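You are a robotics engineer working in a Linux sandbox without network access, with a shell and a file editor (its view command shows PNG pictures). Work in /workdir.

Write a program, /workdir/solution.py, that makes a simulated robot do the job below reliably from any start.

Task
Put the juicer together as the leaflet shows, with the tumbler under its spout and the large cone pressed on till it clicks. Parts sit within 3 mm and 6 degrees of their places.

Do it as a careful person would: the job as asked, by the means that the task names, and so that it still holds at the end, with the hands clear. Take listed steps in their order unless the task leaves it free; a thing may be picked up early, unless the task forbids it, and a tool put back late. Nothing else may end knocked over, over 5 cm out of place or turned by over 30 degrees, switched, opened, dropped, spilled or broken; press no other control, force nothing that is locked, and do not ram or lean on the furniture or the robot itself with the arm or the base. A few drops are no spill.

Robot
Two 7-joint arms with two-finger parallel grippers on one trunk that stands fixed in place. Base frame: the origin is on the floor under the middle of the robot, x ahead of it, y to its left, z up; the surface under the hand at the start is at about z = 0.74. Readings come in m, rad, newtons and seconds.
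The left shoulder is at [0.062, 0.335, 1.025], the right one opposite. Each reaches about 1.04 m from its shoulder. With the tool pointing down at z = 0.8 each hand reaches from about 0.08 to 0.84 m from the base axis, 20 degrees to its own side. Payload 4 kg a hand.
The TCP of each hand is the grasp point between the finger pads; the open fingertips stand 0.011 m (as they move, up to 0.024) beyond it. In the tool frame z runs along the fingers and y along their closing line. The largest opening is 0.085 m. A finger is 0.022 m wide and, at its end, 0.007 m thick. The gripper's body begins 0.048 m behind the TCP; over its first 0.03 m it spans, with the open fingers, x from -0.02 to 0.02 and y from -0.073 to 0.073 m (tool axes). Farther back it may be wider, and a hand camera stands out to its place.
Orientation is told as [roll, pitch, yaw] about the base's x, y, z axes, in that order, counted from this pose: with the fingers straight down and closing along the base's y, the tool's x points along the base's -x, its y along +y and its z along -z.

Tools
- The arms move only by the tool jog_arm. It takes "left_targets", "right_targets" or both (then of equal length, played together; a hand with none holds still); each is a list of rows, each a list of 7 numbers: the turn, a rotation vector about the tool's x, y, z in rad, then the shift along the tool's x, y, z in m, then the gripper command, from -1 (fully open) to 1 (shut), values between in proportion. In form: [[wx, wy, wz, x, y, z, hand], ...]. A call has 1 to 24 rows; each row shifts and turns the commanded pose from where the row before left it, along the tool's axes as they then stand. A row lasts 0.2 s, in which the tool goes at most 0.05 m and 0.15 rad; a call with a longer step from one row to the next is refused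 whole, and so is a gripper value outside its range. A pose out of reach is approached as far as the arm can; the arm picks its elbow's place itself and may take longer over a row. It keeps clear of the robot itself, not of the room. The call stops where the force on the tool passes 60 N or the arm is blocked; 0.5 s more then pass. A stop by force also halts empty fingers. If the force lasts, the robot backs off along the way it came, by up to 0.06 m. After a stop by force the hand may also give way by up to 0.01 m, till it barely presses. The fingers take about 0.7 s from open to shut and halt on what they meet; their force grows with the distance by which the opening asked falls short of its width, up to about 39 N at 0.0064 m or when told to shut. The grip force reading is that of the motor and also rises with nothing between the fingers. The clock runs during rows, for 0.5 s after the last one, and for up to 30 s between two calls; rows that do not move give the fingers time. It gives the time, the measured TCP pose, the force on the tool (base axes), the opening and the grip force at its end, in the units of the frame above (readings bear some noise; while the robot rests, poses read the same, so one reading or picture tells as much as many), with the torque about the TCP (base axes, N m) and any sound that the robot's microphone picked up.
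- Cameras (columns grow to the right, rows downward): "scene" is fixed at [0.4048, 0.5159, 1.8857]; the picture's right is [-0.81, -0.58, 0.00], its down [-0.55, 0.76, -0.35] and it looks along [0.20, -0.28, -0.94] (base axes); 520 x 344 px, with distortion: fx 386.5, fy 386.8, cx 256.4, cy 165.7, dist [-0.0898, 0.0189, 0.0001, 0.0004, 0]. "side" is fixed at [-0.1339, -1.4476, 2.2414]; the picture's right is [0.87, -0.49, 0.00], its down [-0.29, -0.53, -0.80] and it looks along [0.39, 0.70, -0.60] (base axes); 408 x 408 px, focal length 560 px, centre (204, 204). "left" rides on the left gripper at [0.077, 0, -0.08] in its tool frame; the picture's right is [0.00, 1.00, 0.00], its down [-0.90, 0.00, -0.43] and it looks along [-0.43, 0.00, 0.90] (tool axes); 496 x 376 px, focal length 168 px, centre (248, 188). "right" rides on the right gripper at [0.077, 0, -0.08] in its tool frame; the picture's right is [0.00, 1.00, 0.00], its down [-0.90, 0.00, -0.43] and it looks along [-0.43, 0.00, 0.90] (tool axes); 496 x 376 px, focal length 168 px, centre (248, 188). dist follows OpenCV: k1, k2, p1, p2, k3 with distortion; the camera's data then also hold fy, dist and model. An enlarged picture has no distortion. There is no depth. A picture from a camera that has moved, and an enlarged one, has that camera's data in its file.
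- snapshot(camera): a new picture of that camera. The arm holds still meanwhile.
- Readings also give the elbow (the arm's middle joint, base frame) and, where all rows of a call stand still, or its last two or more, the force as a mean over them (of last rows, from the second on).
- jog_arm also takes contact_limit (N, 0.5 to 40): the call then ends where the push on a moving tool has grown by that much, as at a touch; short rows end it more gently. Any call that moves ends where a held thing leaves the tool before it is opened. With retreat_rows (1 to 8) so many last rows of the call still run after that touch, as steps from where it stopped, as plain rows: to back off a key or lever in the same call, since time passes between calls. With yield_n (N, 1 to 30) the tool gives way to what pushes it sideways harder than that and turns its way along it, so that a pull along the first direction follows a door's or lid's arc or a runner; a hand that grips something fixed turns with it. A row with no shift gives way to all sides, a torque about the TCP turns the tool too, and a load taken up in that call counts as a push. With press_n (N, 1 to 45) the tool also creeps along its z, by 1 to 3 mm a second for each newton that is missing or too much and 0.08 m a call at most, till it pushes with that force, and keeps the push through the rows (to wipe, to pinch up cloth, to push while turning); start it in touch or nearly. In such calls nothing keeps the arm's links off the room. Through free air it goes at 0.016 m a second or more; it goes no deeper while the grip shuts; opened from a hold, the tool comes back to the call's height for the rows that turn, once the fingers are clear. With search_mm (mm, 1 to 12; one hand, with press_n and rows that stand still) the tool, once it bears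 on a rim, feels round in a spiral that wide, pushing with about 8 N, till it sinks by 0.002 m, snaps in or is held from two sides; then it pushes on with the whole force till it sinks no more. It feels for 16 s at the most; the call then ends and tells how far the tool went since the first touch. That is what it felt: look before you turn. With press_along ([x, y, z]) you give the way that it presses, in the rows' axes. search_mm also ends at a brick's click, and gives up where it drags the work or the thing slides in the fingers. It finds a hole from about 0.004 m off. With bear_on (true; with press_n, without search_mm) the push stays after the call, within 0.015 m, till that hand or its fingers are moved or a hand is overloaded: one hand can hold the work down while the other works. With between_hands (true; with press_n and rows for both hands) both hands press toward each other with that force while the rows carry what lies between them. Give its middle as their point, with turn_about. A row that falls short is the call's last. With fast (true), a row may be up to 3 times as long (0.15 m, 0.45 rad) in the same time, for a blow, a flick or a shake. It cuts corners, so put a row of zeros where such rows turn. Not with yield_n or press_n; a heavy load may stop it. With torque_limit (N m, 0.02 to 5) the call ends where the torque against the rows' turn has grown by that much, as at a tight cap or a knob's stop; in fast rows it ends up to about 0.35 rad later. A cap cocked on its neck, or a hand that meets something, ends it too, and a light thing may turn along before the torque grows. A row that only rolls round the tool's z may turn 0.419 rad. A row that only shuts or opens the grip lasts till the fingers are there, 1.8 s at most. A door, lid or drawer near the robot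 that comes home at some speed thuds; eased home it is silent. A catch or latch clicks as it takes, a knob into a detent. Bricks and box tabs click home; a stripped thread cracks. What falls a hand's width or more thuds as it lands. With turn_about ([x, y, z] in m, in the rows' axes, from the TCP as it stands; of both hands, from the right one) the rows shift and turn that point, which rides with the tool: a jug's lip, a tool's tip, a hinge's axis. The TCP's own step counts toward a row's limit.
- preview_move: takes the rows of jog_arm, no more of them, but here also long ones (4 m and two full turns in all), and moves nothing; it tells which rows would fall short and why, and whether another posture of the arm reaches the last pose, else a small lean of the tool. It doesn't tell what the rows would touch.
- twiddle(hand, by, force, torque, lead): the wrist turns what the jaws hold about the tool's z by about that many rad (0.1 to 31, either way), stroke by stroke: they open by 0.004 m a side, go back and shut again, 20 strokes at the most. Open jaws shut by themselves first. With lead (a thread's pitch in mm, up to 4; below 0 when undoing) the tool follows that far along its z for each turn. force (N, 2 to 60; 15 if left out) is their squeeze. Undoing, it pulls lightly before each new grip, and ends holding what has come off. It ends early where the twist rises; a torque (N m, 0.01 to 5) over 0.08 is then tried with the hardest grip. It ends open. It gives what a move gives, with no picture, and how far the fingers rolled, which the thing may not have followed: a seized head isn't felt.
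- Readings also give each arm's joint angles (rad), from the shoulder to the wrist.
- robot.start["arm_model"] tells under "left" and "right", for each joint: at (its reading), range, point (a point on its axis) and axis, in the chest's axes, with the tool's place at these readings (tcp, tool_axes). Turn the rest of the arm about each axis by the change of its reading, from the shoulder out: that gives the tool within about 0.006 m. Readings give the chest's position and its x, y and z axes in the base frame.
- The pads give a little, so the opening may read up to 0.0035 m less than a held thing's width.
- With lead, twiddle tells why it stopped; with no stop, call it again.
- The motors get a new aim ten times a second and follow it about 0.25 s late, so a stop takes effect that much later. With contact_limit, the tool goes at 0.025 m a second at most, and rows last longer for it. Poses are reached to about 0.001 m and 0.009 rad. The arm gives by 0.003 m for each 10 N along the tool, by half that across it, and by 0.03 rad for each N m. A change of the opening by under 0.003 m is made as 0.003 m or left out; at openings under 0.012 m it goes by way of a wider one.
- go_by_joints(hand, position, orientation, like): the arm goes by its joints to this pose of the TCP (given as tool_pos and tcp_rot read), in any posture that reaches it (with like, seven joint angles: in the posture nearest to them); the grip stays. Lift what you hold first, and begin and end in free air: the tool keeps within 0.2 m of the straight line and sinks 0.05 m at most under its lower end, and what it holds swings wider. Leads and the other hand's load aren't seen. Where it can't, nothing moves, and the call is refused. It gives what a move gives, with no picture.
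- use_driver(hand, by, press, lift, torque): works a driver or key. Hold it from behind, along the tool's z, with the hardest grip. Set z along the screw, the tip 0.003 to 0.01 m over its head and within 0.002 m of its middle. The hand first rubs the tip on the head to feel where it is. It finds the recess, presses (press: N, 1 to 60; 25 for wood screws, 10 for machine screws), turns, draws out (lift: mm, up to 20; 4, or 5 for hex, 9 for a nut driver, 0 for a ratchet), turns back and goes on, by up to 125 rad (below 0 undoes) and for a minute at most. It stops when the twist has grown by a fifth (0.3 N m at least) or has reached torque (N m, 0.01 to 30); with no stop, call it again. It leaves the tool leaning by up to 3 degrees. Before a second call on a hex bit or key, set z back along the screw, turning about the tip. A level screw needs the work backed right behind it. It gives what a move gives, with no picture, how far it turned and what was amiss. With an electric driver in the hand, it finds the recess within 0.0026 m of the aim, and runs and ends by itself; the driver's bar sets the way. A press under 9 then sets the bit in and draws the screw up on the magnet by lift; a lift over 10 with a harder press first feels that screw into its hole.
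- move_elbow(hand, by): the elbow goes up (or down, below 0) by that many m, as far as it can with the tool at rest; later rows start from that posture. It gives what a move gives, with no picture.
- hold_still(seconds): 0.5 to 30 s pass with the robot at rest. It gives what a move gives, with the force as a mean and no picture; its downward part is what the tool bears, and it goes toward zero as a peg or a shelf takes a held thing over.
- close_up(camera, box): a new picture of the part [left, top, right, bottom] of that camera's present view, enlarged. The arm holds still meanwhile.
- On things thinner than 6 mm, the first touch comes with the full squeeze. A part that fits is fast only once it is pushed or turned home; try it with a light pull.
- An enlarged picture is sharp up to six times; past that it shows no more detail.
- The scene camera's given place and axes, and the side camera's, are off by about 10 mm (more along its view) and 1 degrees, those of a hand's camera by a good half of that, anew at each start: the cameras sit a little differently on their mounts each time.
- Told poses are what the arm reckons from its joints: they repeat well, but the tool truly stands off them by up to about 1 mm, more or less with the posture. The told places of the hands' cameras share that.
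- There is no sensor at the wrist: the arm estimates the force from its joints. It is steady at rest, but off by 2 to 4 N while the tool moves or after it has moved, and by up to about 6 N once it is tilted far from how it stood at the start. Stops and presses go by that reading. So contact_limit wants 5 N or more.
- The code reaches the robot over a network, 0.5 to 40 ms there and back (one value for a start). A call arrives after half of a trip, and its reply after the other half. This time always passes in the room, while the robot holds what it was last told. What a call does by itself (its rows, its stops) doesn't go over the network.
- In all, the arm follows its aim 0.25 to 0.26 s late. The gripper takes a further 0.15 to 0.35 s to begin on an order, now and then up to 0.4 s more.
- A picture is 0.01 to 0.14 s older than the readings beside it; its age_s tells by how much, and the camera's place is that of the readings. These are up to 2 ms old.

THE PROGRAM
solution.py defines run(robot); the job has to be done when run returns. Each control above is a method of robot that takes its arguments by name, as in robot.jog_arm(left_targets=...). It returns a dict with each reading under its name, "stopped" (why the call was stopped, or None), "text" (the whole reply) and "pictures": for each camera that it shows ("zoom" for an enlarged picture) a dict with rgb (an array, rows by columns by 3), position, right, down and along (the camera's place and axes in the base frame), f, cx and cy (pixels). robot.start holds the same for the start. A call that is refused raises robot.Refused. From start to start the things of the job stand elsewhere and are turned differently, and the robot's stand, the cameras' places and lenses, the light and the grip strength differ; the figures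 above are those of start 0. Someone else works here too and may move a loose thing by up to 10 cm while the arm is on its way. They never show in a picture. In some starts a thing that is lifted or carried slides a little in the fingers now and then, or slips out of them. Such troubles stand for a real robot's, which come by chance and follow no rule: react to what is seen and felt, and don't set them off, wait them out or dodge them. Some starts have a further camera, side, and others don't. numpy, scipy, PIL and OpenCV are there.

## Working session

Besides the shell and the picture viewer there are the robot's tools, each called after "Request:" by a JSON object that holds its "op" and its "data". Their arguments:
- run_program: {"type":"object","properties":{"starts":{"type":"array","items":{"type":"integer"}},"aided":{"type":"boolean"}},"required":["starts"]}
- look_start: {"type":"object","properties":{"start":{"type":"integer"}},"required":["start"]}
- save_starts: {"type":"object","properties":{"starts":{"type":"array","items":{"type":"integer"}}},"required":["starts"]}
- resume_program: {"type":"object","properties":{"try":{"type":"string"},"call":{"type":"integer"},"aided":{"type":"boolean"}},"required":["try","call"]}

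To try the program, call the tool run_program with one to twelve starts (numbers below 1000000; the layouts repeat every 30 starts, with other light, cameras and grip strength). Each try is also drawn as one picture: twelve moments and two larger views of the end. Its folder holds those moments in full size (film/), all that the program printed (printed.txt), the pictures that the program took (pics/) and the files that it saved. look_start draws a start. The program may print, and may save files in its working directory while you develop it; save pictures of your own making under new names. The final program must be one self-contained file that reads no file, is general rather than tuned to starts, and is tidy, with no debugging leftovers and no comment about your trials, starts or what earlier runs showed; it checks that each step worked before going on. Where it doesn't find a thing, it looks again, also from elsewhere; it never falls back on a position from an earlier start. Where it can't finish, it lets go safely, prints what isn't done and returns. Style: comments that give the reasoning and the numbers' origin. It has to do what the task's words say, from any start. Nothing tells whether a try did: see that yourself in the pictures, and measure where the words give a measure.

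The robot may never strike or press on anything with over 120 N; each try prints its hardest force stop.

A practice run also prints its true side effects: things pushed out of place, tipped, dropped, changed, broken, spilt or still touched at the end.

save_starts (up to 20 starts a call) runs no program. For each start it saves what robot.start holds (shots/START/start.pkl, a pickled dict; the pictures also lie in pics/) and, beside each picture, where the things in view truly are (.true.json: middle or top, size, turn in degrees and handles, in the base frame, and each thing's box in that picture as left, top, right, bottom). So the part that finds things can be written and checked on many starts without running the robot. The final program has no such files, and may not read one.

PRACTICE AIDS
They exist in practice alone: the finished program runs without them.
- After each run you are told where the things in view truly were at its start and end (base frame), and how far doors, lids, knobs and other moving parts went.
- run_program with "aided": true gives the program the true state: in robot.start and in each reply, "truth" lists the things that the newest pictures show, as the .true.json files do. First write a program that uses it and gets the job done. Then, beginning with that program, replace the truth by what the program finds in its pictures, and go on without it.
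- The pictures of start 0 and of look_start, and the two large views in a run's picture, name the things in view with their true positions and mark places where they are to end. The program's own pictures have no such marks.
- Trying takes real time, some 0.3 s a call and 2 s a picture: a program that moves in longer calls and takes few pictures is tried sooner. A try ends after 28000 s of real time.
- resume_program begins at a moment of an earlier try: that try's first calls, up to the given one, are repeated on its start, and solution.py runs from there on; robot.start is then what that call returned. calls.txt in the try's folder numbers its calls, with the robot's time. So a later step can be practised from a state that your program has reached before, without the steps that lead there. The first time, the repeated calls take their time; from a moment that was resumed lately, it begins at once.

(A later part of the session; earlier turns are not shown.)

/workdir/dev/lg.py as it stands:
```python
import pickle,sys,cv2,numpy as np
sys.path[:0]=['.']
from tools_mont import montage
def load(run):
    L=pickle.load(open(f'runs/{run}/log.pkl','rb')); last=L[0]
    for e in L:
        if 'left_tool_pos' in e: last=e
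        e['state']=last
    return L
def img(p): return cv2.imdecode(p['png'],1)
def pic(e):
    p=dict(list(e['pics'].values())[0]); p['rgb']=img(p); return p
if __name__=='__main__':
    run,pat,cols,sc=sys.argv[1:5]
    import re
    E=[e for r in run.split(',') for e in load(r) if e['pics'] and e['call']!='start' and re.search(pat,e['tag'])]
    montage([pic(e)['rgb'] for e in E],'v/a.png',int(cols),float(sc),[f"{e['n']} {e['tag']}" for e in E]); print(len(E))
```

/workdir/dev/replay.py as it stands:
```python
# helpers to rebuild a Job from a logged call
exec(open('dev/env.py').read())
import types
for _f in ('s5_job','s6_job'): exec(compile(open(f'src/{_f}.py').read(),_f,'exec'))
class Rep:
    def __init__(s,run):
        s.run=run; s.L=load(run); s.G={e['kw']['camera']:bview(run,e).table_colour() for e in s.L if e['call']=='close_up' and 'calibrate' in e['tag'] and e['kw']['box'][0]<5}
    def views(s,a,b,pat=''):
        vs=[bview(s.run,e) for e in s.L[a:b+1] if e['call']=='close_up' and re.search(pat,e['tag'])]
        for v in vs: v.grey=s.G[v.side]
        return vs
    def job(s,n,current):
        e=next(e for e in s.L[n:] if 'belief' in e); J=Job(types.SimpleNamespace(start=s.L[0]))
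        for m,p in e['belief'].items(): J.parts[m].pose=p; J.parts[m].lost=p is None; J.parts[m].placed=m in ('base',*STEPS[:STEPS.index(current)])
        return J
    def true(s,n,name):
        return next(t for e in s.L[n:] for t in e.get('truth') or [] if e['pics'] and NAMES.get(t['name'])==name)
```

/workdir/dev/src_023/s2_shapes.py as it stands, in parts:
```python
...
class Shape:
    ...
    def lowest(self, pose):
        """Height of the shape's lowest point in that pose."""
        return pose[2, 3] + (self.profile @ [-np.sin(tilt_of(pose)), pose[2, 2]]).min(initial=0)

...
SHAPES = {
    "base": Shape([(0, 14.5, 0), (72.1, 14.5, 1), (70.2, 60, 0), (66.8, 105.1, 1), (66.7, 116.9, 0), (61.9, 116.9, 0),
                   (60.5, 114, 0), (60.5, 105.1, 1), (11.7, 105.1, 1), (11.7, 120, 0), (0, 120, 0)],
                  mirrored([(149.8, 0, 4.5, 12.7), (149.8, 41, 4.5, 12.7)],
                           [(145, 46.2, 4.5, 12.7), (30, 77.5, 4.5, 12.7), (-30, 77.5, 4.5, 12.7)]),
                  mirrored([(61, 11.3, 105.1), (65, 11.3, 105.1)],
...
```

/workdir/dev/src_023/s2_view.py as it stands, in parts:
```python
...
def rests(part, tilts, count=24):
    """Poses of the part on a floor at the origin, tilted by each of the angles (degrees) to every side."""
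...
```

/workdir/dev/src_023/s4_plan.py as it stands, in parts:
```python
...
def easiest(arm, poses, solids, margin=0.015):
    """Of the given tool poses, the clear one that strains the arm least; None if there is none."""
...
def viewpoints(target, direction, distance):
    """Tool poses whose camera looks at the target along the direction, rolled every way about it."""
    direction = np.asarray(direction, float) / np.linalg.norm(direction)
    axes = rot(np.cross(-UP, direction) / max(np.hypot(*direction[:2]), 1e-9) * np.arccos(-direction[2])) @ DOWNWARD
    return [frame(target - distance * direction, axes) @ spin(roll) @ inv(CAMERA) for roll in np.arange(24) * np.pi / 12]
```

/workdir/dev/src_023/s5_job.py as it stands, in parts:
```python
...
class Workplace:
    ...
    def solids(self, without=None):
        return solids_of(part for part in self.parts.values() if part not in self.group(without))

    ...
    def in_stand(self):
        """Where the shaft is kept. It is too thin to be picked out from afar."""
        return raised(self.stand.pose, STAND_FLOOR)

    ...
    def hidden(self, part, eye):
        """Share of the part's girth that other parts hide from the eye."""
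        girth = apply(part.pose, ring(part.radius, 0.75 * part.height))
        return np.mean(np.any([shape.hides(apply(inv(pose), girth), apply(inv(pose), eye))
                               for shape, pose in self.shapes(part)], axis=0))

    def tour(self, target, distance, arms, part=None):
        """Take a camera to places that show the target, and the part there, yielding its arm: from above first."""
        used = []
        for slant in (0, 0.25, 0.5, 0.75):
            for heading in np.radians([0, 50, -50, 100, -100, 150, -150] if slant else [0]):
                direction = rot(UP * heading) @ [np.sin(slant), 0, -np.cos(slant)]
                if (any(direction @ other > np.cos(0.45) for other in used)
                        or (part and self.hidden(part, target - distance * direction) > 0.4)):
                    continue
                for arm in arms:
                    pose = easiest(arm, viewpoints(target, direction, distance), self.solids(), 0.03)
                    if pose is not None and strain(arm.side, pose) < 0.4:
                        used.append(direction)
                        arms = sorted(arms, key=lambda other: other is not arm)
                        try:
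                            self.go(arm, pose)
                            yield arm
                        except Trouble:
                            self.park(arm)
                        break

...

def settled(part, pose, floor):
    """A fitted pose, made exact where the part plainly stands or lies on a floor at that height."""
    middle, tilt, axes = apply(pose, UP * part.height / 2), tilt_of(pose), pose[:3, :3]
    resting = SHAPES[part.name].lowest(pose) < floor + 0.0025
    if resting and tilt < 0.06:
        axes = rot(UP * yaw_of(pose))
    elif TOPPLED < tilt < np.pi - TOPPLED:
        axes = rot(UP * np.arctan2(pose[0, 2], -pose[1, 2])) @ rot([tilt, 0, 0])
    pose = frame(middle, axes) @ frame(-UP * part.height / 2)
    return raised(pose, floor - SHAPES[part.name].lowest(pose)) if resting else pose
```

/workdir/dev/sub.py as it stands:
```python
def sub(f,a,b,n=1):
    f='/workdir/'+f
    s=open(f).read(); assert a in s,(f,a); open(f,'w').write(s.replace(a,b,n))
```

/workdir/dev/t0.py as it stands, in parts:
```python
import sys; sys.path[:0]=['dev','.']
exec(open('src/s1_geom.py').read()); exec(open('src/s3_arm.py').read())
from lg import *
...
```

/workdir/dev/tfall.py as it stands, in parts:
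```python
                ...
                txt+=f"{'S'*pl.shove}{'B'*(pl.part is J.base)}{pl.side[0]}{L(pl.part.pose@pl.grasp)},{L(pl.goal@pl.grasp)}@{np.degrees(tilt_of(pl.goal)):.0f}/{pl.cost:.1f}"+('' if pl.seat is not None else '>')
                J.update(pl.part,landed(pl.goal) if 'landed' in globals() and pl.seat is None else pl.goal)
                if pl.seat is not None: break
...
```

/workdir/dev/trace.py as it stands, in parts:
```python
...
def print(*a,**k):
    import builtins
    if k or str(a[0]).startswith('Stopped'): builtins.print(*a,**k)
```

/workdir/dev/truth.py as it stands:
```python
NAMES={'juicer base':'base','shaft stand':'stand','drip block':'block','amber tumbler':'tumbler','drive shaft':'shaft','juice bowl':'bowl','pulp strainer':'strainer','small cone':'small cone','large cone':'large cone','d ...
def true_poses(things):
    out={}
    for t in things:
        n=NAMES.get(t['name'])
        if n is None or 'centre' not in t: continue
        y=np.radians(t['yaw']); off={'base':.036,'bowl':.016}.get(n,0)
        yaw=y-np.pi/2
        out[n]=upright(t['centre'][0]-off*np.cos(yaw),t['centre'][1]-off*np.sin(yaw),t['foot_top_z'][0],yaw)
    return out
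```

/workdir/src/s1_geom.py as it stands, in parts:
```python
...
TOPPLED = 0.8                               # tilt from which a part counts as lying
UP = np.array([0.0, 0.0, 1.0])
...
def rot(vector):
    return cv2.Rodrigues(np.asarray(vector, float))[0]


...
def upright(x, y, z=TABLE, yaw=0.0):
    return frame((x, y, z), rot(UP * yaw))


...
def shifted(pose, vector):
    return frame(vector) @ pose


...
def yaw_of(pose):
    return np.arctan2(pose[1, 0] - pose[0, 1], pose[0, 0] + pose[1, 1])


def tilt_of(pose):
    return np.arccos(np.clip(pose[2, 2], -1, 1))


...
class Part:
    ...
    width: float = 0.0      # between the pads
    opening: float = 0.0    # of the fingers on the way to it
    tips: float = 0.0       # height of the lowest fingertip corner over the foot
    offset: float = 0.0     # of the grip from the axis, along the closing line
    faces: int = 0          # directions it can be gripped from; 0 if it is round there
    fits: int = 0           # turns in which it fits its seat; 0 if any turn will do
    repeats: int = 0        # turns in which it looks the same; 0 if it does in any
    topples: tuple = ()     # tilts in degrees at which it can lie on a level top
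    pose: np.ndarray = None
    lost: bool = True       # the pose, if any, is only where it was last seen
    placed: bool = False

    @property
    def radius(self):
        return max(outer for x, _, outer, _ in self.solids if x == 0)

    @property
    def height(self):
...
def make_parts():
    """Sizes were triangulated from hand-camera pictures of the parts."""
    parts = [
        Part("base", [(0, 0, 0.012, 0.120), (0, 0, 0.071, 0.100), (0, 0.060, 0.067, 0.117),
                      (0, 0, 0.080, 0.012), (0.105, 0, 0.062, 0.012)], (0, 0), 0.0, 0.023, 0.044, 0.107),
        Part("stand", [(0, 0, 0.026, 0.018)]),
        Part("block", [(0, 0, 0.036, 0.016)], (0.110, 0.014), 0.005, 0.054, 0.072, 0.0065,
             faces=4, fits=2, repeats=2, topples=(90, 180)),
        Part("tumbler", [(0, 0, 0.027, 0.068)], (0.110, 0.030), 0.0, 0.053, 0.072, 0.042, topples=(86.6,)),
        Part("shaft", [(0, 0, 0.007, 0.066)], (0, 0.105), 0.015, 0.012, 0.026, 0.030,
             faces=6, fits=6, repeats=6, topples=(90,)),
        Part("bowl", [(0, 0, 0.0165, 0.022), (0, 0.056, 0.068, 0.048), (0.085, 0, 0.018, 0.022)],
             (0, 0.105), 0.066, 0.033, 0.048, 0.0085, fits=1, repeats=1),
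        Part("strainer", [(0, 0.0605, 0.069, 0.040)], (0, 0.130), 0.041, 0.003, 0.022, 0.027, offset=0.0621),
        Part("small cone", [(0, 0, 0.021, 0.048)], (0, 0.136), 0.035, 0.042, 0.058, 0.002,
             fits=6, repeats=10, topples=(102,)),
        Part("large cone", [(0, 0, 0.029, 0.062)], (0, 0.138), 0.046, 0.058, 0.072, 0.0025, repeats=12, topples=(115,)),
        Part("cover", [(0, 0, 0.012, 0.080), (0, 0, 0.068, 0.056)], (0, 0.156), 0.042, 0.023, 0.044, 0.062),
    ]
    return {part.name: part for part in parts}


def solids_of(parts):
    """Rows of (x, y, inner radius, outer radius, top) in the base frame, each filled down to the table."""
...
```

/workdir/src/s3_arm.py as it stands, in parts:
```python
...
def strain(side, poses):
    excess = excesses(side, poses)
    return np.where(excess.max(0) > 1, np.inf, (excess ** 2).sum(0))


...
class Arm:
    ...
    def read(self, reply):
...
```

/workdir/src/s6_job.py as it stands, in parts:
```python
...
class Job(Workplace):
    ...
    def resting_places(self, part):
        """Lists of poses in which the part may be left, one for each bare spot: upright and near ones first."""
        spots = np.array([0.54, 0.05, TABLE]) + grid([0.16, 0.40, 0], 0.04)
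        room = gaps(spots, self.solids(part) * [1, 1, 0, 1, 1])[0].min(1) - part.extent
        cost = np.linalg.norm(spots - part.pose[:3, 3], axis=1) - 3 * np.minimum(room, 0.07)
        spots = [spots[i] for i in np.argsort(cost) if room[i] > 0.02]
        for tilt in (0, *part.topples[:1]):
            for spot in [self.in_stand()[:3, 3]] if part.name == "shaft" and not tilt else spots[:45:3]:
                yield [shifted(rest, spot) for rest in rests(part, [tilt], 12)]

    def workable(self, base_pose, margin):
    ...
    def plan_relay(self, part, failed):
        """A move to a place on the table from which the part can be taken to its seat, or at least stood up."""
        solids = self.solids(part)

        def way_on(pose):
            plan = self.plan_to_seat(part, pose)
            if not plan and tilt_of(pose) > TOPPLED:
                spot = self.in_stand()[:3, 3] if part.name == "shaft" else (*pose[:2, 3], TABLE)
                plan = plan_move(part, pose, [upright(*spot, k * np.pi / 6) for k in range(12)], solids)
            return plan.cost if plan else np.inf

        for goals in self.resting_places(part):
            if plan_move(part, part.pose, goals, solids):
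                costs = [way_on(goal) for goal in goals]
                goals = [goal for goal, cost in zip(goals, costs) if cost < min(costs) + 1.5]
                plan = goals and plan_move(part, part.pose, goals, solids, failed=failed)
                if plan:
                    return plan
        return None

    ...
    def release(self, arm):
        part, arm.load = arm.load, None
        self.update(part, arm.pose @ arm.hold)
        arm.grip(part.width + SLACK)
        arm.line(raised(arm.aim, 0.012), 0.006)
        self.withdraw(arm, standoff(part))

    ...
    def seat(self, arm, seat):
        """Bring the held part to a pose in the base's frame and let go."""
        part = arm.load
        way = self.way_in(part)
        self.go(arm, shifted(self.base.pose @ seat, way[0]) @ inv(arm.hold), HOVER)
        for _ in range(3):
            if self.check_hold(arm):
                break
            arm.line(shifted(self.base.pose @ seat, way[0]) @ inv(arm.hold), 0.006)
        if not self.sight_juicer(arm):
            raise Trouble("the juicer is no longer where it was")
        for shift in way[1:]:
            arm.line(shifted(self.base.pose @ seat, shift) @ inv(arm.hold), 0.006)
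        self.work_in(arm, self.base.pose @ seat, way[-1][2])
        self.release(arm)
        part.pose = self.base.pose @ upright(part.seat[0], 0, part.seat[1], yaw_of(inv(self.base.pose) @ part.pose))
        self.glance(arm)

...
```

```bash
cd /workdir && cat > /tmp/e.py <<'E'
exec(open('dev/sub.py').read())
sub('src/s1_geom.py','''    pose: np.ndarray = None
    lost''','''    rights: float = 0.0     # tilt in degrees from which it safely falls back on its foot
    pose: np.ndarray = None
    lost''')
sub('src/s1_geom.py','topples=(90, 180))','topples=(90, 180), rights=30)')
sub('src/s1_geom.py','topples=(102,))','topples=(102,), rights=25)')
sub('src/s1_geom.py',' 0.0025, repeats=12, topples=(115,))',' 0.0025,\n             repeats=12, topples=(115,), rights=30)')
sub('src/s6_job.py','''        for tilt in (0, *part.topples[:1]):
            for spot in [self.in_stand()[:3, 3]] if part.name == "shaft" and not tilt else spots[:45:3]:
                yield [shifted(rest, spot) for rest in rests(part, [tilt], 12)]
''','''        # The wrist cannot always turn a fallen part all the way up, so it may be left to drop the last bit.
        standing = {0, part.rights * (tilt_of(part.pose) > TOPPLED)}
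        for tilts in (standing, part.topples[:1]) if part.topples else (standing,):
            for spot in [self.in_stand()[:3, 3]] if part.name == "shaft" and tilts is standing else spots[:45:3]:
                yield [shifted(rest, spot) for rest in rests(part, tilts, 12)]
''')
sub('src/s6_job.py','''costs = [way_on(goal) for goal in goals]''','''costs = [way_on(landed(part, goal)) for goal in goals]''')
sub('src/s6_job.py','''        self.release(arm)
        part.pose = goal
''','''        self.release(arm)
        part.pose = landed(part, goal)
''')
sub('src/s5_job.py','''def settled(part, pose, floor):''','''def landed(part, pose):
    """Where the part comes to rest if it is let go in that pose."""
    return pose if tilt_of(pose) > TOPPLED else upright(*pose[:2, 3], SHAPES[part.name].lowest(pose), yaw_of(pose))


def settled(part, pose, floor):''')
sub('dev/tfall.py','landed(pl.goal)','landed(pl.part,pl.goal)')
E
python /tmp/e.py; ./build.sh; (timeout 500 python dev/tfall.py "large cone" > /tmp/o1 2>&1 &  timeout 500 python dev/tfall.py "small cone,block" > /tmp/o2 2>&1; wait); cat /tmp/o1 /tmp/o2
```

```text
1615 solution.py
0 larg:Sl17,17@115/0.4>Sl34,34@115/0.4>Sr-17,-17@115/0.8>Sl34,34@115/0.4>Sr-17,-17@115/0.8> 222.2
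1 larg:r-30,55@30/3.3>r15,15@0/0.5 3.1
2 larg:SBl-17,-17@0/1.4>r-32,62@30/5.3>l15,15@0/0.6 47.3
3 larg:r-30,55@30/4.0>r20,20@0/0.9 4.2
4 larg:Sl17,17@115/1.1>Sr-17,-17@115/0.4>r-20,65@30/6.1>r10,10@0/0.3 96.0
5 larg:l-40,45@30/3.8>l25,25@0/1.1 3.5
6 larg:l54,-45@30/8.2>l20,20@0/0.8 2.8
7 larg:r46,-41@30/6.0>r10,10@0/0.2 13.9
8 larg:r-41,46@30/3.5>l20,20@0/0.7 3.2
9 larg:r-40,52@30/3.3>l5,5@0/0.1 3.2
10 larg:r-36,51@30/3.2>l10,10@0/0.2 3.0
11 larg:l51,-36@30/3.9>l20,20@0/1.1 4.3
12 larg:r-40,52@30/4.2>r-10,-10@0/0.4 4.0
13 larg:r-41,46@30/3.9>r10,10@0/0.3 2.9
14 larg:l58,-41@30/7.3>l15,15@0/0.4 2.9
15 larg:r-30,55@30/3.7>l10,10@0/0.2 3.1
16 larg:r-30,55@30/4.4>r10,10@0/0.4 3.4
17 larg:r-40,45@30/3.2>r10,10@0/0.2 3.0
18 larg:r-40,52@30/3.5>r25,25@0/1.5 3.8
19 larg:r-40,52@30/3.6>l20,20@0/0.8 2.9
0 bloc:l-30,30@30/1.4>l-5,-5@0/1.6 smal:l-38,47@25/4.9>l15,15@0/0.4 4.7
1 bloc:Sr0,0@180/0.0>l-30,60@90/4.7>l30,-30@30/1.3>r15,15@0/0.6 smal:l-33,45@25/2.4>r15,15@0/0.4 6.1
2 bloc:l50,-40@90/3.7>l25,-35@30/1.3>r-10,-10@0/0.4 smal:l8,8@102/0.2>l38,-41@25/2.9>l15,15@0/0.6 9.6
3 bloc:l20,-40@30/2.1>r15,15@0/0.6 smal:l-34,64@25/8.0>l10,10@0/0.3 3.9
4 bloc:l20,-40@30/1.8>r-10,-10@0/0.6 smal:l37,-40@25/2.6>r10,10@0/0.4 4.6
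5 bloc:Sr34,34@180/0.6>l-25,65@90/6.2>l-30,30@30/1.3>r15,15@0/0.6 smal:l38,-41@25/2.8>l15,15@0/0.8 6.1
6 bloc:l15,-45@30/2.2>r15,15@0/0.6 smal:l-33,52@25/2.9>l20,20@0/1.0 3.2
7 bloc:l-25,65@90/5.8>l20,-40@30/1.6>l-10,-10@0/0.6 smal:l37,-40@25/2.7>l15,15@0/0.4 16.3
8 bloc:l-25,35@30/2.3>l-15,-15@0/1.8 smal:l46,-37@25/2.9>l15,15@0/0.5 3.9
9 bloc:l5,65@30/5.6>l-10,-10@0/1.8 smal:l46,-37@25/3.0>l5,5@0/0.2 4.3
10 bloc:l20,-40@30/1.6>r20,20@0/1.3 smal:l-38,47@25/3.0>l10,10@0/0.3 3.6
11 bloc:l50,-40@90/5.4>r30,-30@30/1.3>r15,15@0/0.5 smal:l38,-41@25/2.3>l10,10@0/0.3 4.4
12 bloc:l-25,65@90/5.5>l40,-20@30/1.7>r35,35@0/4.3 smal:l-33,52@25/3.7>l0,0@0/0.0 6.5
13 bloc:l25,-35@30/1.4>l15,15@0/0.7 smal:l-38,41@25/2.5>r10,10@0/0.2 3.5
14 bloc:l-25,65@90/6.4>l25,-35@30/1.4>r30,30@0/1.4 smal:l-38,41@25/2.6>l10,10@0/0.4 4.6
15 bloc:l-35,55@90/5.5>l25,-35@30/1.5>r-10,-10@0/0.5 smal:r-42,35@25/3.6>l5,5@0/0.2 4.9
16 bloc:l-35,55@90/4.8>l25,-35@30/1.5>l-10,-10@0/0.7 smal:l37,-40@25/2.7>l10,10@0/0.4 5.0
17 bloc:Br5,5@0/0.1>Sl17,17@180/0.1>l-30,60@90/4.2>l30,-30@30/1.3>r-10,-10@0/0.4 smal:l-38,47@25/3.8>r25,25@0/1.2 6.6
18 bloc:l-25,65@90/5.1>l25,-35@30/1.4>l-15,-15@0/1.1 smal:r37,-40@25/2.3>l15,15@0/0.7 4.2
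19 bloc:Sl0,0@180/0.0>r50,-40@90/5.2>l-40,20@30/1.6>r15,15@0/0.9 smal:l38,-41@25/3.1>l20,20@0/1.0 4.8
```

```bash
cd /workdir && cat > /tmp/e.py <<'E'
exec(open('dev/sub.py').read())
sub('src/s6_job.py','''[upright(*spot, k * np.pi / 6) for k in range(12)]''','''[shifted(rest, spot) for rest in rests(part, [part.rights], 12)]''')
sub('src/s1_geom.py','topples=(115,), rights=30)','topples=(115,), rights=35)')
sub('src/s1_geom.py','topples=(102,), rights=25)','topples=(102,), rights=30)')
E
python /tmp/e.py; ./build.sh; (timeout 500 python dev/tfall.py "large cone" > /tmp/o1 2>&1 &  timeout 500 python dev/tfall.py "large cone" 1 > /tmp/o2 2>&1; wait); cat /tmp/o1 /tmp/o2
```

```text
1615 solution.py
0 larg:l-35,65@35/8.4>l0,0@0/0.0 5.0
1 larg:r-30,50@35/2.7>r15,15@0/0.5 3.2
2 larg:r-35,65@35/9.2>r25,25@0/1.3 4.4
3 larg:r-30,50@35/3.3>r20,20@0/0.9 3.8
4 larg:l9,9@115/0.1>r-36,53@35/3.3>l15,15@0/0.4 9.6
5 larg:l-40,40@35/3.0>l20,20@0/1.1 3.4
6 larg:l54,-42@35/6.5>l20,20@0/0.8 2.7
7 larg:r46,-36@35/5.7>r10,10@0/0.2 14.1
8 larg:r-41,41@35/2.9>l20,20@0/0.7 3.4
9 larg:r-40,48@35/2.9>l5,5@0/0.1 3.3
10 larg:r-32,51@35/2.7>l10,10@0/0.2 3.2
11 larg:l-40,40@35/3.0>l25,25@0/1.1 4.3
12 larg:r-40,48@35/3.5>r-10,-10@0/0.4 4.1
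13 larg:r-41,41@35/3.3>r10,10@0/0.3 3.1
14 larg:l58,-37@35/6.8>l15,15@0/0.4 3.1
15 larg:r-30,50@35/3.2>l10,10@0/0.2 3.2
16 larg:r-25,55@35/3.7>r10,10@0/0.4 3.4
17 larg:r-40,40@35/2.7>r10,10@0/0.2 2.9
18 larg:r-40,48@35/3.0>r25,25@0/1.5 3.7
19 larg:r-40,48@35/3.1>l20,20@0/0.8 2.8
0 larg:l0,0@115/0.0>r-36,46@35/4.2>l5,5@0/0.1 10.8
1 larg:r-35,45@35/2.5>r15,15@0/0.5 3.2
2 larg:r-36,46@35/2.9>l20,20@0/0.7 3.2
3 larg:r-35,65@35/7.5>r20,20@0/0.9 4.0
4 larg:l-35,45@35/4.0>l15,15@0/0.4 3.6
5 larg:r-40,48@35/2.7>r25,25@0/1.9 4.0
6 larg:r-35,65@35/8.0>l20,20@0/0.8 2.8
7 larg:r-20,60@35/4.1>r10,10@0/0.2 14.2
8 larg:r-35,45@35/2.6>l25,25@0/1.1 3.6
9 larg:r-40,48@35/3.1>l5,5@0/0.1 3.4
10 larg:l45,-35@35/2.8>l10,10@0/0.2 3.4
11 larg:l54,-33@35/4.8>l15,15@0/0.4 3.3
12 larg:l41,-41@35/2.7>l0,0@0/0.0 4.9
13 larg:r-40,48@35/3.3>r10,10@0/0.2 3.3
14 larg:r29,29@115/1.6>r-40,48@35/4.0>l15,15@0/0.4 7.6
15 larg:r-27,56@35/3.0>l10,10@0/0.2 3.1
16 larg:r-30,50@35/3.0>l15,15@0/0.4 3.2
17 larg:r-15,65@35/4.6>r10,10@0/0.2 3.1
18 larg:r-42,56@35/4.8>l20,20@0/1.1 3.1
19 larg:r-32,57@35/3.2>l20,20@0/1.1 3.0
```

```bash
cd /workdir && sed -i 's/topples=(115,), rights=35)/topples=(115,), rights=30)/' src/s1_geom.py && ls runs | grep '^023' && grep -n "" runs/023_62*/trace.txt | cut -c1-200 | sed -n 1,60p
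```

```text
023_start62
023_start64
023_start65
023_start68
023_start69
023_start70
023_start72
023_start74grep: runs/023_62*/trace.txt: No such file or directory
```

```bash
cd /workdir && cat runs/023_start62/trace.txt | cut -c1-200 | sed -n 1,50p; cat dev/env.py dev/calls.py | head -80
```

```text
   0    0.0  unwind left
   1    7.8  unwind right
   9   22.5  survey left
  24   42.1  survey right
  32   58.0  candidates base 1  z0 tilt 0.0/0 err [-0.1  0.1 -0.0] yaw 0.3
  32   58.0  candidates cover 1  z0 tilt 0.0/0 err [-0.2 -0.2  0.0]
  32   58.0  candidates bowl 1  z0 tilt 0.0/0 err [0.6 0.6 0.0] yaw 1.0
  32   58.0  candidates strainer 1  z0 tilt 0.0/0 err [0.8 0.5 0.0]
  32   58.0  candidates tumbler 1  z0 tilt 0.0/0 err [1.2 0.1 0.0]
  32   58.0  candidates large cone 1  z0 tilt 0.0/0 err [-0.9  0.5  0.0]
  32   58.0  candidates small cone 1  z0 tilt 0.0/0 err [-0.6 -1.0  0.0] yaw 25.0
  32   58.0  candidates stand 1  z0 tilt 0.0/0 err [-0.5  0.5  0.0]
  32   58.0  candidates block 1  z0 tilt 0.0/0 err [0.5 0.9 0.0] yaw -89.7
  32   58.0  attend ======== base
  32   58.0    examine base
  35   94.0      fit confirm1 base 0.80 tilt 0.0/0 err [-0.9 -0.0 -0.0] yaw 0.4 moved [-0.7 -0.1  0.0]
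  35   94.0  attend ======== block
  35   94.0    examine block
  39  105.5      fit confirm1 block 0.81 tilt 0.0/0 err [-0.5 -0.1  0.0] yaw -0.3 moved [-1.1 -1.0  0.0]
  39  105.5    misfit 47.91 
  39  105.5    examine base
  43  117.9      fit confirm1 base 0.82 tilt 0.0/0 err [-0.6 -0.5  0.0] yaw 0.6 moved [ 0.3 -0.3  0.0]
  43  117.9    take right lean -10/-10
  46  123.7      fit measure1 block 0.81 tilt 0.0/0 err [ 0.2 -0.3  0.0] yaw -0.3 moved [ 0.8 -0.2  0.0]
  47  123.7      candidates base 0  z0 None
  53  130.2      fit measure1 block 0.84 tilt 0.0/0 err [ 0.3 -0.4  0.0] yaw -0.3 moved [ 0.1 -0.1  0.0]
  54  132.0    take gap 54.0
  56  132.9    fit check_hold1 block 0.82 tilt 0.0/0 err [ 0.7 -1.0 -0.2] yaw -0.3 moved [-0.1  0.0  0.0]
  56  132.9    seat 
  59  139.6      STOP! dropping block at [194.6  63.3 144.2]
  60  140.9      HEARD thud
  62  144.4      STOP! lies TRUE rel [221.3  60.1   0.0] yaw 120 tilt 180
  63  145.5      TROUBLE in seat it slipped out of the fingers
  63  145.5    examine base
  65  150.9      fit confirm1 base 0.09 tilt 0.0/0 err [-74.0 -15.3   0.0] yaw 5.5 moved [ 6.7 -2.1  0.0]
  67  155.7      fit confirm2 base 0.10 tilt 0.0/0 err [-73.8 -16.3   0.0] yaw 7.5 moved [ 6.8 -1.8  0.0]
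  67  155.7      look_round [662.9  75.1 740.0] 0.2
  74  172.4      fit examine3 base 0.89 tilt 0.0/0 err [ 0.3 -0.4  0.0] yaw 0.5 moved [80.9  9.7  0.0]
  76  175.9      fit confirm1 base 0.83 tilt 0.0/0 err [ 0.5 -0.6  0.0] yaw 0.3 moved [ 0.2 -0.3  0.0]
  76  175.9    examine block
  76  175.9      look_round [504.2  29.0 740.0] 0.2
  83  188.8      candidates block 1 .67/.29 z0 tilt 180.0/180 err [ 0.6 -0.5  0.0] yaw 64.0
  86  222.7      fit confirm1 block 0.66 tilt 180.0/180 err [ 1.0 -0.6  0.0] yaw 64.0 moved [ 0.4 -0.1  0.0]
  89  230.0      fit confirm2 block 0.65 tilt 180.0/180 err [-0.4 -1.3  0.0] yaw 64.0 moved [-1.0 -0.8  0.0]
  91  235.0      fit confirm3 block 0.66 tilt 180.0/180 err [ 0.3 -0.9  0.0] yaw -26.0 moved [-0.2 -0.4  0.0]
  91  235.0    plan_nudge left cost 0.0 lean 180 goal [562.3 116.1 756.0] tilt 180
  91  235.0    shove block
  99  258.5    shove [0.7 0.7 0.0]
  99  258.5    examine base
 101  262.0      fit confirm1 base 0.79 tilt 0.0/0 err [-0.1 -0.8  0.0] yaw 0.3 moved [-0.5 -0.2  0.0]
import sys,time,glob,re,os; sys.path[:0]=['dev','.']
for _f in ('s1_geom','s2_shapes','s2_view','s3_arm','s4_plan'): exec(compile(open(f'src/{_f}.py').read(),_f,'exec'))
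exec(open('dev/truth.py').read())
from lg import load,pic,pickle,montage
np.set_printoptions(precision=1,floatmode="fixed",suppress=True,linewidth=190)
def toolpose(st,s):
    r,pt,y=st[s+'_tcp_rot']; return frame(st[s+'_tool_pos'],rot(UP*y)@rot([0,pt,0])@rot([r,0,0])@DOWNWARD)
MOUNTS=pickle.load(open('dev/mounts.pkl','rb')) if os.path.exists('dev/mounts.pkl') else {}
def mkview(run,e,mask=True,mount=None):
    s=e['kw']['camera']; p=pic(e)
    v=View(p,toolpose(e['state'],s),MOUNTS.get((run,s),CAMERA) if mount is None else mount,e['state'][s+'_finger_gap'] if mask else None)
    v.rgb=p['rgb']; v.e=e; v.run=run; v.side=s; return v
def shots(run,pat): return [e for e in load(run) if e['pics'] and e['call']!='start' and re.search(pat,e['tag'])]
def one(n): return [(SHAPES[n],np.eye(4))]
def draw(v,items,k=2,others=(),gamma=1,mask=True,crop=None):
    im=cv2.resize((255*(v.rgb/255.)**gamma).astype(np.uint8),None,fx=k,fy=k,interpolation=cv2.INTER_CUBIC)
    if mask:
        for c in cv2.findContours(cv2.resize(v.free,None,fx=k,fy=k).round().astype(np.uint8),cv2.RETR_LIST,cv2.CHAIN_APPROX_NONE)[0]: cv2.drawContours(im,[c],0,(0,128,255),1)
    U=[]
    for body,pose in items:
        for u in v.project(v.edges(body,pose,others,400)[0]):
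            U.append(u*k)
            if np.all(np.abs(u)<5000): cv2.circle(im,(int(round((u[0]+.5)*k-.5)),int(round((u[1]+.5)*k-.5))),2,(0,255,0),-1)
    if crop:
        c=(np.min(U,0)+np.max(U,0))/2; h=max(np.ptp(U,axis=0))/2*1.2
        im=cv2.warpAffine(im,np.array([[crop/2/h,0,crop/2-c[0]*crop/2/h],[0,crop/2/h,crop/2-c[1]*crop/2/h]]),(crop,crop),flags=cv2.INTER_AREA)
    return im
def dpose(a,b):
    q=inv(a)@b; return np.r_[q[:3,3]*1e3,np.degrees(rotvec(q[:3,:3]))]
RUNS=[r for r in sorted(os.path.basename(r) for r in glob.glob('runs/0*')) if r>='007' and r[:3]!='010']
def truths(e):
    T=true_poses(e.get('truth') or []); tilt={NAMES.get(t['name']):t.get('tilt',0) for t in e.get('truth') or []}
    return T,tilt
def oth(T,n): return [(SHAPES[m],p) for m,p in T.items() if m!=n]
def bview(run,e):
    return mkview(run,e,mount=e['mounts'][e['kw']['camera']])
BEST=pickle.load(open('dev/best.pkl','rb')) if os.path.exists('dev/best.pkl') else {}
def tview(run,e): return mkview(run,e,mount=BEST.get((run,e['kw']['camera']),e.get('mounts',{}).get(e['kw']['camera'])))
exec(open('dev/env.py').read())
L=load(sys.argv[1])
for e in L[int(sys.argv[2]):int(sys.argv[3])+1]:
    kw=e['kw']; s=next((k[:-8] for k in kw if k.endswith('_targets')),kw.get('hand'))
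    if not s: print(e['n'],e['call'],e['tag'][-50:]); continue
    rows=np.array(kw.get(s+'_targets',[[0]*7]))
    print(e['n'],e['t'],e['call'][:3],s[0],len(rows),'sum',rows[:,3:6].sum(0)*1e3,np.degrees(rows[:,:3].sum(0)),'pos',np.array(e[s+'_tool_pos'])*1e3,'rot',np.degrees(e[s+'_tcp_rot']),'F',np.array(e[s+'_wrist_force']),'gap',e[s+'_finger_gap'],{k:v for k,v in kw.items() if 'targ' not in k and k!='press_along'},(e['stopped'] or '')[:70],e.get('heard') or '', np.round(e[s+'_joint angles'],1) if len(sys.argv)>4 else '')
```

```bash
cd /workdir && cat runs/023_start62/trace.txt | cut -c1-200 | sed -n 50,85p
```

```text
 101  262.0      fit confirm1 base 0.79 tilt 0.0/0 err [-0.1 -0.8  0.0] yaw 0.3 moved [-0.5 -0.2  0.0]
 101  262.0    examine block
 101  262.0      look_round [563.0 116.7 740.0] 0.2
 107  271.4      candidates block 1 .61/.31 z0 tilt 180.0/180 err [-1.0 -0.3  0.0] yaw 75.0
 109  296.9      fit confirm1 block 0.60 tilt 180.0/180 err [1.5 0.3 0.0] yaw 75.0 moved [2.5 0.6 0.0]
 112  303.8      fit confirm2 block 0.63 tilt 180.0/180 err [-0.5 -0.3  0.0] yaw 75.0 moved [0.5 0.1 0.0]
 114  309.1      fit confirm3 block 0.66 tilt 180.0/180 err [-0.4 -0.3  0.0] yaw -15.0 moved [0.6 0.1 0.0]
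 114  309.1    misfit 41.66 
 114  309.1    plan_relay left cost 5.1 lean 155 goal [504.0  96.9 766.9] tilt 90
 114  309.1    take left lean 155/-25
 117  315.8      fit measure1 block 0.69 tilt 180.0/180 err [-0.5 -0.7  0.0] yaw -15.0 moved [-0.1 -0.5  0.0]
 124  320.6      fit measure1 block 0.62 tilt 180.0/180 err [1.0 0.1 0.0] yaw -15.0 moved [1.5 0.8 0.0]
 125  322.5    take gap 54.0
 127  323.4    fit check_hold1 block 0.60 tilt 179.8/180 err [-0.0 -0.4  0.2] yaw -57.5 moved [-2.3 -0.7  0.0]
 127  323.4    set_down 
 129  329.5      fit check_hold1 block 0.81 tilt 89.8/90 err [ 0.0 -0.7 -0.8] yaw -85.9 moved [-0.1 -0.2  0.0]
 131  332.9      lower -0.3 F [ 1.3  1.4 -0.9] 
 135  337.5    examine block
 135  337.5      look_round [500.0  90.0 740.0] 0.2
 145  356.2      candidates block 1 .73/.23 z0 tilt 90.0/90 err [-0.2 -0.6 -0.1] yaw -0.4
 145  356.2      candidates block 1 .73/.26 z0.008 tilt 90.8/90 err [-0.2 -0.6  0.0] yaw -0.3
 145  356.2      survey left
 151  395.1      survey right
 159  410.2      candidates block 1 .57/.27 z0 tilt 90.0/90 err [ 0.9 -0.3 -0.1] yaw 0.5
 159  410.2      survey left
 166  450.1      survey right
 173  460.6      candidates block 1 .58/.37 z0 tilt 90.0/90 err [ 0.8  0.0 -0.1] yaw -0.6
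 173  460.6      TROUBLE in examine the block is not to be found
 173  460.6    examine base
 176  496.9      fit confirm1 base 0.79 tilt 0.0/0 err [-0.1 -0.7  0.0] yaw 0.4 moved [-0.0  0.1  0.0]
 176  496.9    examine block
 176  496.9      look_round [500.0  90.0 740.0] 0.2
 182  507.4      candidates block 1 .73/.30 z0 tilt 90.0/90 err [ 0.3 -0.7 -0.1] yaw -0.2
 182  507.4      candidates block 1 .73/.21 z0.008 tilt 90.4/90 err [ 0.4 -0.2 -1.2] yaw 0.4
 182  507.4      survey left
 188  546.3      survey right
```

```bash
cd /workdir && cat > /tmp/t.py <<'E'
exec(open('dev/replay.py').read())
R=Rep('023_start62'); J=R.job(134,'block'); p=J.parts['block']; print(p.pose, p.middle)
d=0.13+p.height/2+p.extent/2
for slant in (0,.25,.5,.75):
  for heading in np.radians([0,50,-50,100,-100,150,-150] if slant else [0]):
    direction=rot(UP*heading)@[np.sin(slant),0,-np.cos(slant)]
    o=[]
    for arm in J.arms.values():
        pose=easiest(arm,viewpoints(p.middle,direction,d),J.solids(),.03)
        o.append(None if pose is None else float(strain(arm.side,pose)))
    print(slant,round(np.degrees(heading)),J.hidden(p,p.middle-d*direction),o)
print(solids_of([p])*1e3)
E
python /tmp/t.py
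```

```text
[[ 0.9  0.0 -0.5  0.5]
 [-0.5  0.0 -0.9  0.1]
 [ 0.0  1.0  0.0  0.8]
 [ 0.0  0.0  0.0  1.0]] [0.5 0.1 0.8]
0 0 0.0 [None, None]
0.25 0 0.0 [None, None]
0.25 50 0.0 [None, None]
0.25 -50 0.0 [None, None]
0.25 100 0.0 [None, None]
0.25 -100 0.0 [None, None]
0.25 150 0.0 [None, None]
0.25 -150 0.0 [None, None]
0.5 0 0.0 [None, None]
0.5 50 0.0 [None, None]
0.5 -50 0.0 [None, None]
0.5 100 0.0 [None, None]
0.5 -100 0.0 [None, None]
0.5 150 0.0 [None, None]
0.5 -150 0.0 [None, None]
0.75 0 0.0 [None, None]
0.75 50 0.0 [None, None]
0.75 -50 0.0 [None, None]
0.75 100 0.0 [None, None]
0.75 -100 0.0 [None, None]
0.75 150 0.0 [None, None]
0.75 -150 0.0 [None, None]
[[504.0  96.9   0.0  36.0 802.9]
 [501.3  92.3   0.0  36.0 802.9]
 [498.7  87.7   0.0  36.0 802.9]
 [496.0  83.1   0.0  36.0 802.9]]
```

```bash
cd /workdir && cat > /tmp/e.py <<'E'
exec(open('dev/sub.py').read())
sub('src/s5_job.py','''                for arm in arms:
                    pose = easiest(arm, viewpoints(target, direction, distance), self.solids(), 0.03)
''','''                poses = viewpoints(target, direction, distance) + viewpoints(target, direction, distance + 0.03)
                for arm in arms:
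                    pose = easiest(arm, poses, self.solids(), 0.03)
''')
E
python /tmp/e.py; grep -n "shove\|Br\b" runs/023_start*/trace.txt | cut -c1-160 | head -40; grep -n -A3 "take .*base\|plan_room" runs/022_start*/trace.txt | cut -c1-170 | head -30
```

```text
runs/023_start62/trace.txt:47:  91  235.0    shove block
runs/023_start62/trace.txt:48:  99  258.5    shove [0.7 0.7 0.0]
runs/023_start64/trace.txt:61: 120  265.0    shove tumbler
runs/023_start64/trace.txt:62: 130  290.7    shove [ 1.4 -0.6  0.0]
runs/023_start64/trace.txt:134: 255  483.9    STOP! shove [-30.0 -52.0   0.0]
runs/023_start64/trace.txt:135: 255  483.9    shove base
runs/023_start64/trace.txt:136: 263  504.4    shove [6.1 9.2 0.0]
runs/023_start64/trace.txt:229: 463  877.6    shove large cone
runs/023_start64/trace.txt:230: 473  905.3    shove [-0.1  0.9  0.0]
runs/023_start65/trace.txt:99: 167  298.7    STOP! shove [52.0 30.0  0.0]
runs/023_start65/trace.txt:100: 167  298.7    shove base
runs/023_start65/trace.txt:101: 174  315.6    shove [-8.4 -6.7  0.0]
runs/023_start65/trace.txt:201: 394  703.5    shove small cone
runs/023_start65/trace.txt:202: 402  725.2    shove [0.3 1.5 0.0]
runs/023_start68/trace.txt:58: 103  198.1    shove tumbler
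runs/023_start68/trace.txt:59: 113  225.8    shove [-0.5 -0.3  0.0]
runs/023_start68/trace.txt:178: 340  571.5    STOP! shove [ 0.0 60.0  0.0]
runs/023_start68/trace.txt:179: 340  571.5    shove base
runs/023_start68/trace.txt:180: 350  597.1    shove [ -1.9 -19.5   0.0]
runs/023_start68/trace.txt:216: 429  793.6    shove large cone
runs/023_start68/trace.txt:217: 436  811.1    shove [ 0.5 -1.6  0.0]
runs/023_start69/trace.txt:89: 162  314.9    shove shaft
runs/023_start69/trace.txt:90: 171  340.3    shove [-1.8 -0.7  0.0]
runs/023_start69/trace.txt:132: 251  510.7    STOP! shove [30.0 52.0  0.0]
runs/023_start69/trace.txt:133: 251  510.7    shove base
runs/023_start69/trace.txt:134: 258  530.1    shove [-0.3 -3.8  0.0]
runs/023_start69/trace.txt:200: 379  741.6    shove small cone
runs/023_start69/trace.txt:201: 387  758.4    shove [-0.1 -0.6  0.0]
runs/023_start70/trace.txt:40:  72  194.9    shove block
runs/023_start70/trace.txt:41:  79  212.4    shove [0.2 0.4 0.0]
runs/023_start70/trace.txt:183: 330  598.9    STOP! shove [-30.0  52.0   0.0]
runs/023_start70/trace.txt:184: 330  598.9    shove base
runs/023_start70/trace.txt:185: 341  626.5    shove [ 10.3 -14.9   0.0]
runs/023_start72/trace.txt:41:  80  207.2    shove block
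runs/023_start72/trace.txt:42:  88  226.6    shove [-1.3 -0.9  0.0]
runs/023_start74/trace.txt:84: 145  282.0    shove shaft
runs/023_start74/trace.txt:85: 154  306.9    shove [ 0.3 -0.3  0.0]
runs/023_start74/trace.txt:171: 315  555.2    STOP! shove [60.0  0.0  0.0]
runs/023_start74/trace.txt:172: 315  555.2    shove base
runs/023_start74/trace.txt:173: 324  576.4    shove [-7.1 -2.2  0.0]
runs/022_start67/trace.txt:17:  34   92.5    plan_room left cost 0.2 lean 10 goal [630.3  12.9 740.0] tilt 0
runs/022_start67/trace.txt-18-  34   92.5    take left lean 10/10
runs/022_start67/trace.txt-19-  38  113.5      fit measure1 base 0.82 tilt 0.0/0 err [-0.8 -1.0 -0.0] yaw 0.4 moved [-0.1 -0.1  0.0]
runs/022_start67/trace.txt-20-  45  118.3      fit measure1 base 0.80 tilt 0.0/0 err [-0.6 -0.8 -0.0] yaw 0.4 moved [0.2 0.2 0.0]
```

```bash
cd /workdir && awk '$1>=500 && $1<=545' runs/023_start64/trace.txt | cut -c1-200; grep -n "not between" -B6 runs/023_start68/trace.txt | cut -c1-200 | head -40
```

```text
 500  962.4    take gap 56.7
 502  963.3    fit check_hold1 large cone 0.83 tilt 115.2/115 err [-0.1 -0.2 -0.3] moved [ 0.5  2.0 -1.5]
 502  963.3    set_down 
 504  966.2      fit check_hold1 large cone 0.86 tilt 104.3/104 err [-0.4 -0.0  0.2] moved [ 0.0 -0.1  0.0]
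 506  969.4      lower -1.6 F [ 0.5 -0.1 -0.5] 
 510  974.6    examine large cone
 512  976.7      fit confirm1 large cone 0.53 tilt 104.0/115 err [ 1.0 -1.8  3.3] moved [-0.6  3.2  0.0]
 514  979.3      fit confirm2 large cone 0.87 tilt 115.8/115 err [ 0.7 -0.5 -0.6] moved [-0.3  6.7  2.0]
 514  979.3    misfit 51.07 
 514  979.3    plan_relay right cost 0.9 lean 125 goal [ 460.0 -319.9  771.8] tilt 104
 514  979.3    take right lean 125/9
 518  994.6      fit measure1 large cone 0.63 tilt 115.8/115 err [ 0.6 -0.5  1.0] moved [-0.1  0.0  0.0]
 523  998.5      fit measure1 large cone 0.63 tilt 115.8/115 err [-0.1 -0.7  1.0] moved [-0.8 -0.3  0.0]
 524 1000.5    take gap 58.0
 526 1001.4    fit check_hold1 large cone 0.74 tilt 126.7/115 err [  1.5  -3.1 -22.8] moved [  0.7   0.7 -19.0]
 526 1001.4    set_down 
 529 1009.1      fit check_hold1 large cone 0.71 tilt 103.9/93 err [  0.5  -6.5 -20.9] moved [0.1 0.1 0.0]
 531 1012.7      lower -11.7 F [-1.6  0.8 -0.8] 
 535 1018.2    examine large cone
 538 1024.6      fit confirm1 large cone 0.53 tilt 104.0/115 err [0.0 0.5 3.3] moved [-3.6  4.1  0.0]
 541 1032.5      fit confirm2 large cone 0.89 tilt 115.9/115 err [ 0.7 -0.7  0.6] moved [-3.2  0.6  3.4]
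 541 1032.5    misfit 47.09 
 541 1032.5    plan_relay right cost 0.3 lean 100 goal [ 445.0 -284.0  771.8] tilt 104
 541 1032.5    take right lean 100/-16
 544 1043.2      fit measure1 large cone 0.64 tilt 115.9/115 err [ 0.9 -0.9  1.0] moved [ 0.3 -0.2  0.0]
226- 458  877.4      fit confirm2 large cone 0.83 tilt 115.8/115 err [-0.2 -0.1  0.0] moved [-1.0  2.8  2.7]
227- 458  877.4    misfit 70.16 
228- 458  877.4    plan_relay right cost 4.0 lean -115 goal [ 715.0 -296.0  771.8] tilt 104
229- 458  877.4    take right lean -115/7
230- 461  888.3      fit measure1 large cone 0.61 tilt 115.8/115 err [-0.4 -1.4  1.1] moved [-0.2 -1.3  0.0]
231- 466  892.1      fit measure1 large cone 0.40 tilt 115.8/115 err [ 0.1 -2.1  1.1] moved [ 0.4 -0.6  0.0]
232: 466  892.1      TROUBLE in take it is not between the fingers
--
239- 485  941.5      fit confirm2 large cone 0.82 tilt 115.8/115 err [-0.5 -0.2  1.1] moved [-0.2  1.2  0.0]
240- 485  941.5    misfit 70.16 
241- 485  941.5    plan_relay right cost 4.5 lean -115 goal [ 715.0 -296.0  771.8] tilt 104
242- 485  941.5    take right lean -115/7
243- 488  952.6      fit measure1 large cone 0.57 tilt 115.8/115 err [-0.2 -0.4  1.1] moved [ 0.2 -0.2  0.0]
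244- 495  958.1      fit measure1 large cone 0.42 tilt 115.8/115 err [ 0.4 -1.9  1.1] moved [ 0.6 -1.5  0.0]
245: 495  958.1      TROUBLE in take it is not between the fingers
--
252- 514 1008.2      fit confirm2 large cone 0.81 tilt 115.8/115 err [-0.4 -0.4  1.1] moved [0.1 0.0 0.0]
253- 514 1008.2    misfit 70.27 
254- 514 1008.2    plan_relay right cost 5.0 lean -115 goal [ 715.0 -296.0  771.8] tilt 104
255- 514 1008.2    take right lean -115/7
256- 517 1019.4      fit measure1 large cone 0.63 tilt 115.8/115 err [-0.5 -1.4  1.1] moved [-0.2 -0.9  0.0]
257- 524 1024.9      fit measure1 large cone 0.42 tilt 115.8/115 err [ 0.2 -1.9  1.1] moved [ 0.7 -0.5  0.0]
258: 524 1024.9      TROUBLE in take it is not between the fingers
--
265- 545 1077.7      fit confirm2 large cone 0.81 tilt 115.8/115 err [-0.4 -0.3  1.1] moved [0.0 1.1 0.0]
266- 545 1077.7    misfit 70.18 
267- 545 1077.7    plan_relay right cost 5.5 lean -115 goal [ 715.0 -296.0  771.8] tilt 104
268- 545 1077.7    take right lean -115/7
269- 548 1088.8      fit measure1 large cone 0.63 tilt 115.8/115 err [-0.1 -1.1  1.1] moved [ 0.3 -0.8  0.0]
270- 555 1095.8      fit measure1 large cone 0.41 tilt 115.8/115 err [ 0.2 -1.9  1.1] moved [ 0.2 -0.8  0.0]
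271: 555 1095.8      TROUBLE in take it is not between the fingers
--
278- 575 1149.5      fit confirm2 large cone 0.82 tilt 115.8/115 err [-0.1 -0.3  1.1] moved [-0.3  0.7  0.0]
279- 575 1149.5    misfit 70.20 
280- 575 1149.5    plan_relay right cost 6.0 lean -115 goal [ 715.0 -296.0  771.8] tilt 104
281- 575 1149.5    take right lean -115/7
282- 578 1160.7      fit measure1 large cone 0.56 tilt 115.8/115 err [-0.5 -1.5  1.1] moved [-0.5 -1.1  0.0]
283- 585 1166.0      fit measure1 large cone 0.38 tilt 115.8/115 err [ 0.2 -2.3  1.1] moved [ 0.8 -0.8  0.0]
284: 585 1166.0      TROUBLE in take it is not between the fingers
--
```

```bash
cd /workdir && cat dev/ov.py; python dev/ov.py 023_start68 458,461,466 "large cone" && cp v/a.png v/a1.png && python dev/ov.py 023_start64 523,526,529 "large cone" && python -c "
import cv2,numpy as np
a=cv2.imread('v/a1.png');b=cv2.imread('v/a.png');w=min(a.shape[1],b.shape[1]);cv2.imwrite('v/b.png',np.vstack([a[:,:w],b[:,:w]]));print(a.shape,b.shape)"
```

```text
# overlay of the belief (at the time of the NEXT picture or this one) on pictures: ov.py run n1,n2,... [part]
exec(open('dev/env.py').read())
run=sys.argv[1]; L=load(run); ims=[];lab=[]
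E=[L[int(n)] for n in sys.argv[2].split(',')] if sys.argv[2][0].isdigit() else shots(run,sys.argv[2])
for e in E:
    v=bview(run,e); B={n:p for n,p in e['belief'].items() if p is not None}
    names=sys.argv[3].split(',') if len(sys.argv)>3 else []
    im=draw(v,[(one(n),B[n]) for n in names if n in B],2,[(SHAPES[m],p) for m,p in B.items() if m not in names],.7,mask=bool(names))
    ims.append(cv2.resize(im,None,fx=.5,fy=.5,interpolation=cv2.INTER_AREA)); lab.append(f"{e['n']} {e['tag'][-40:]}")
montage(ims,'v/a.png',min(len(ims),3 if len(ims)<10 else 4),1 if len(ims)<10 else .8,lab)
(376, 1488, 3) (376, 1488, 3)
```

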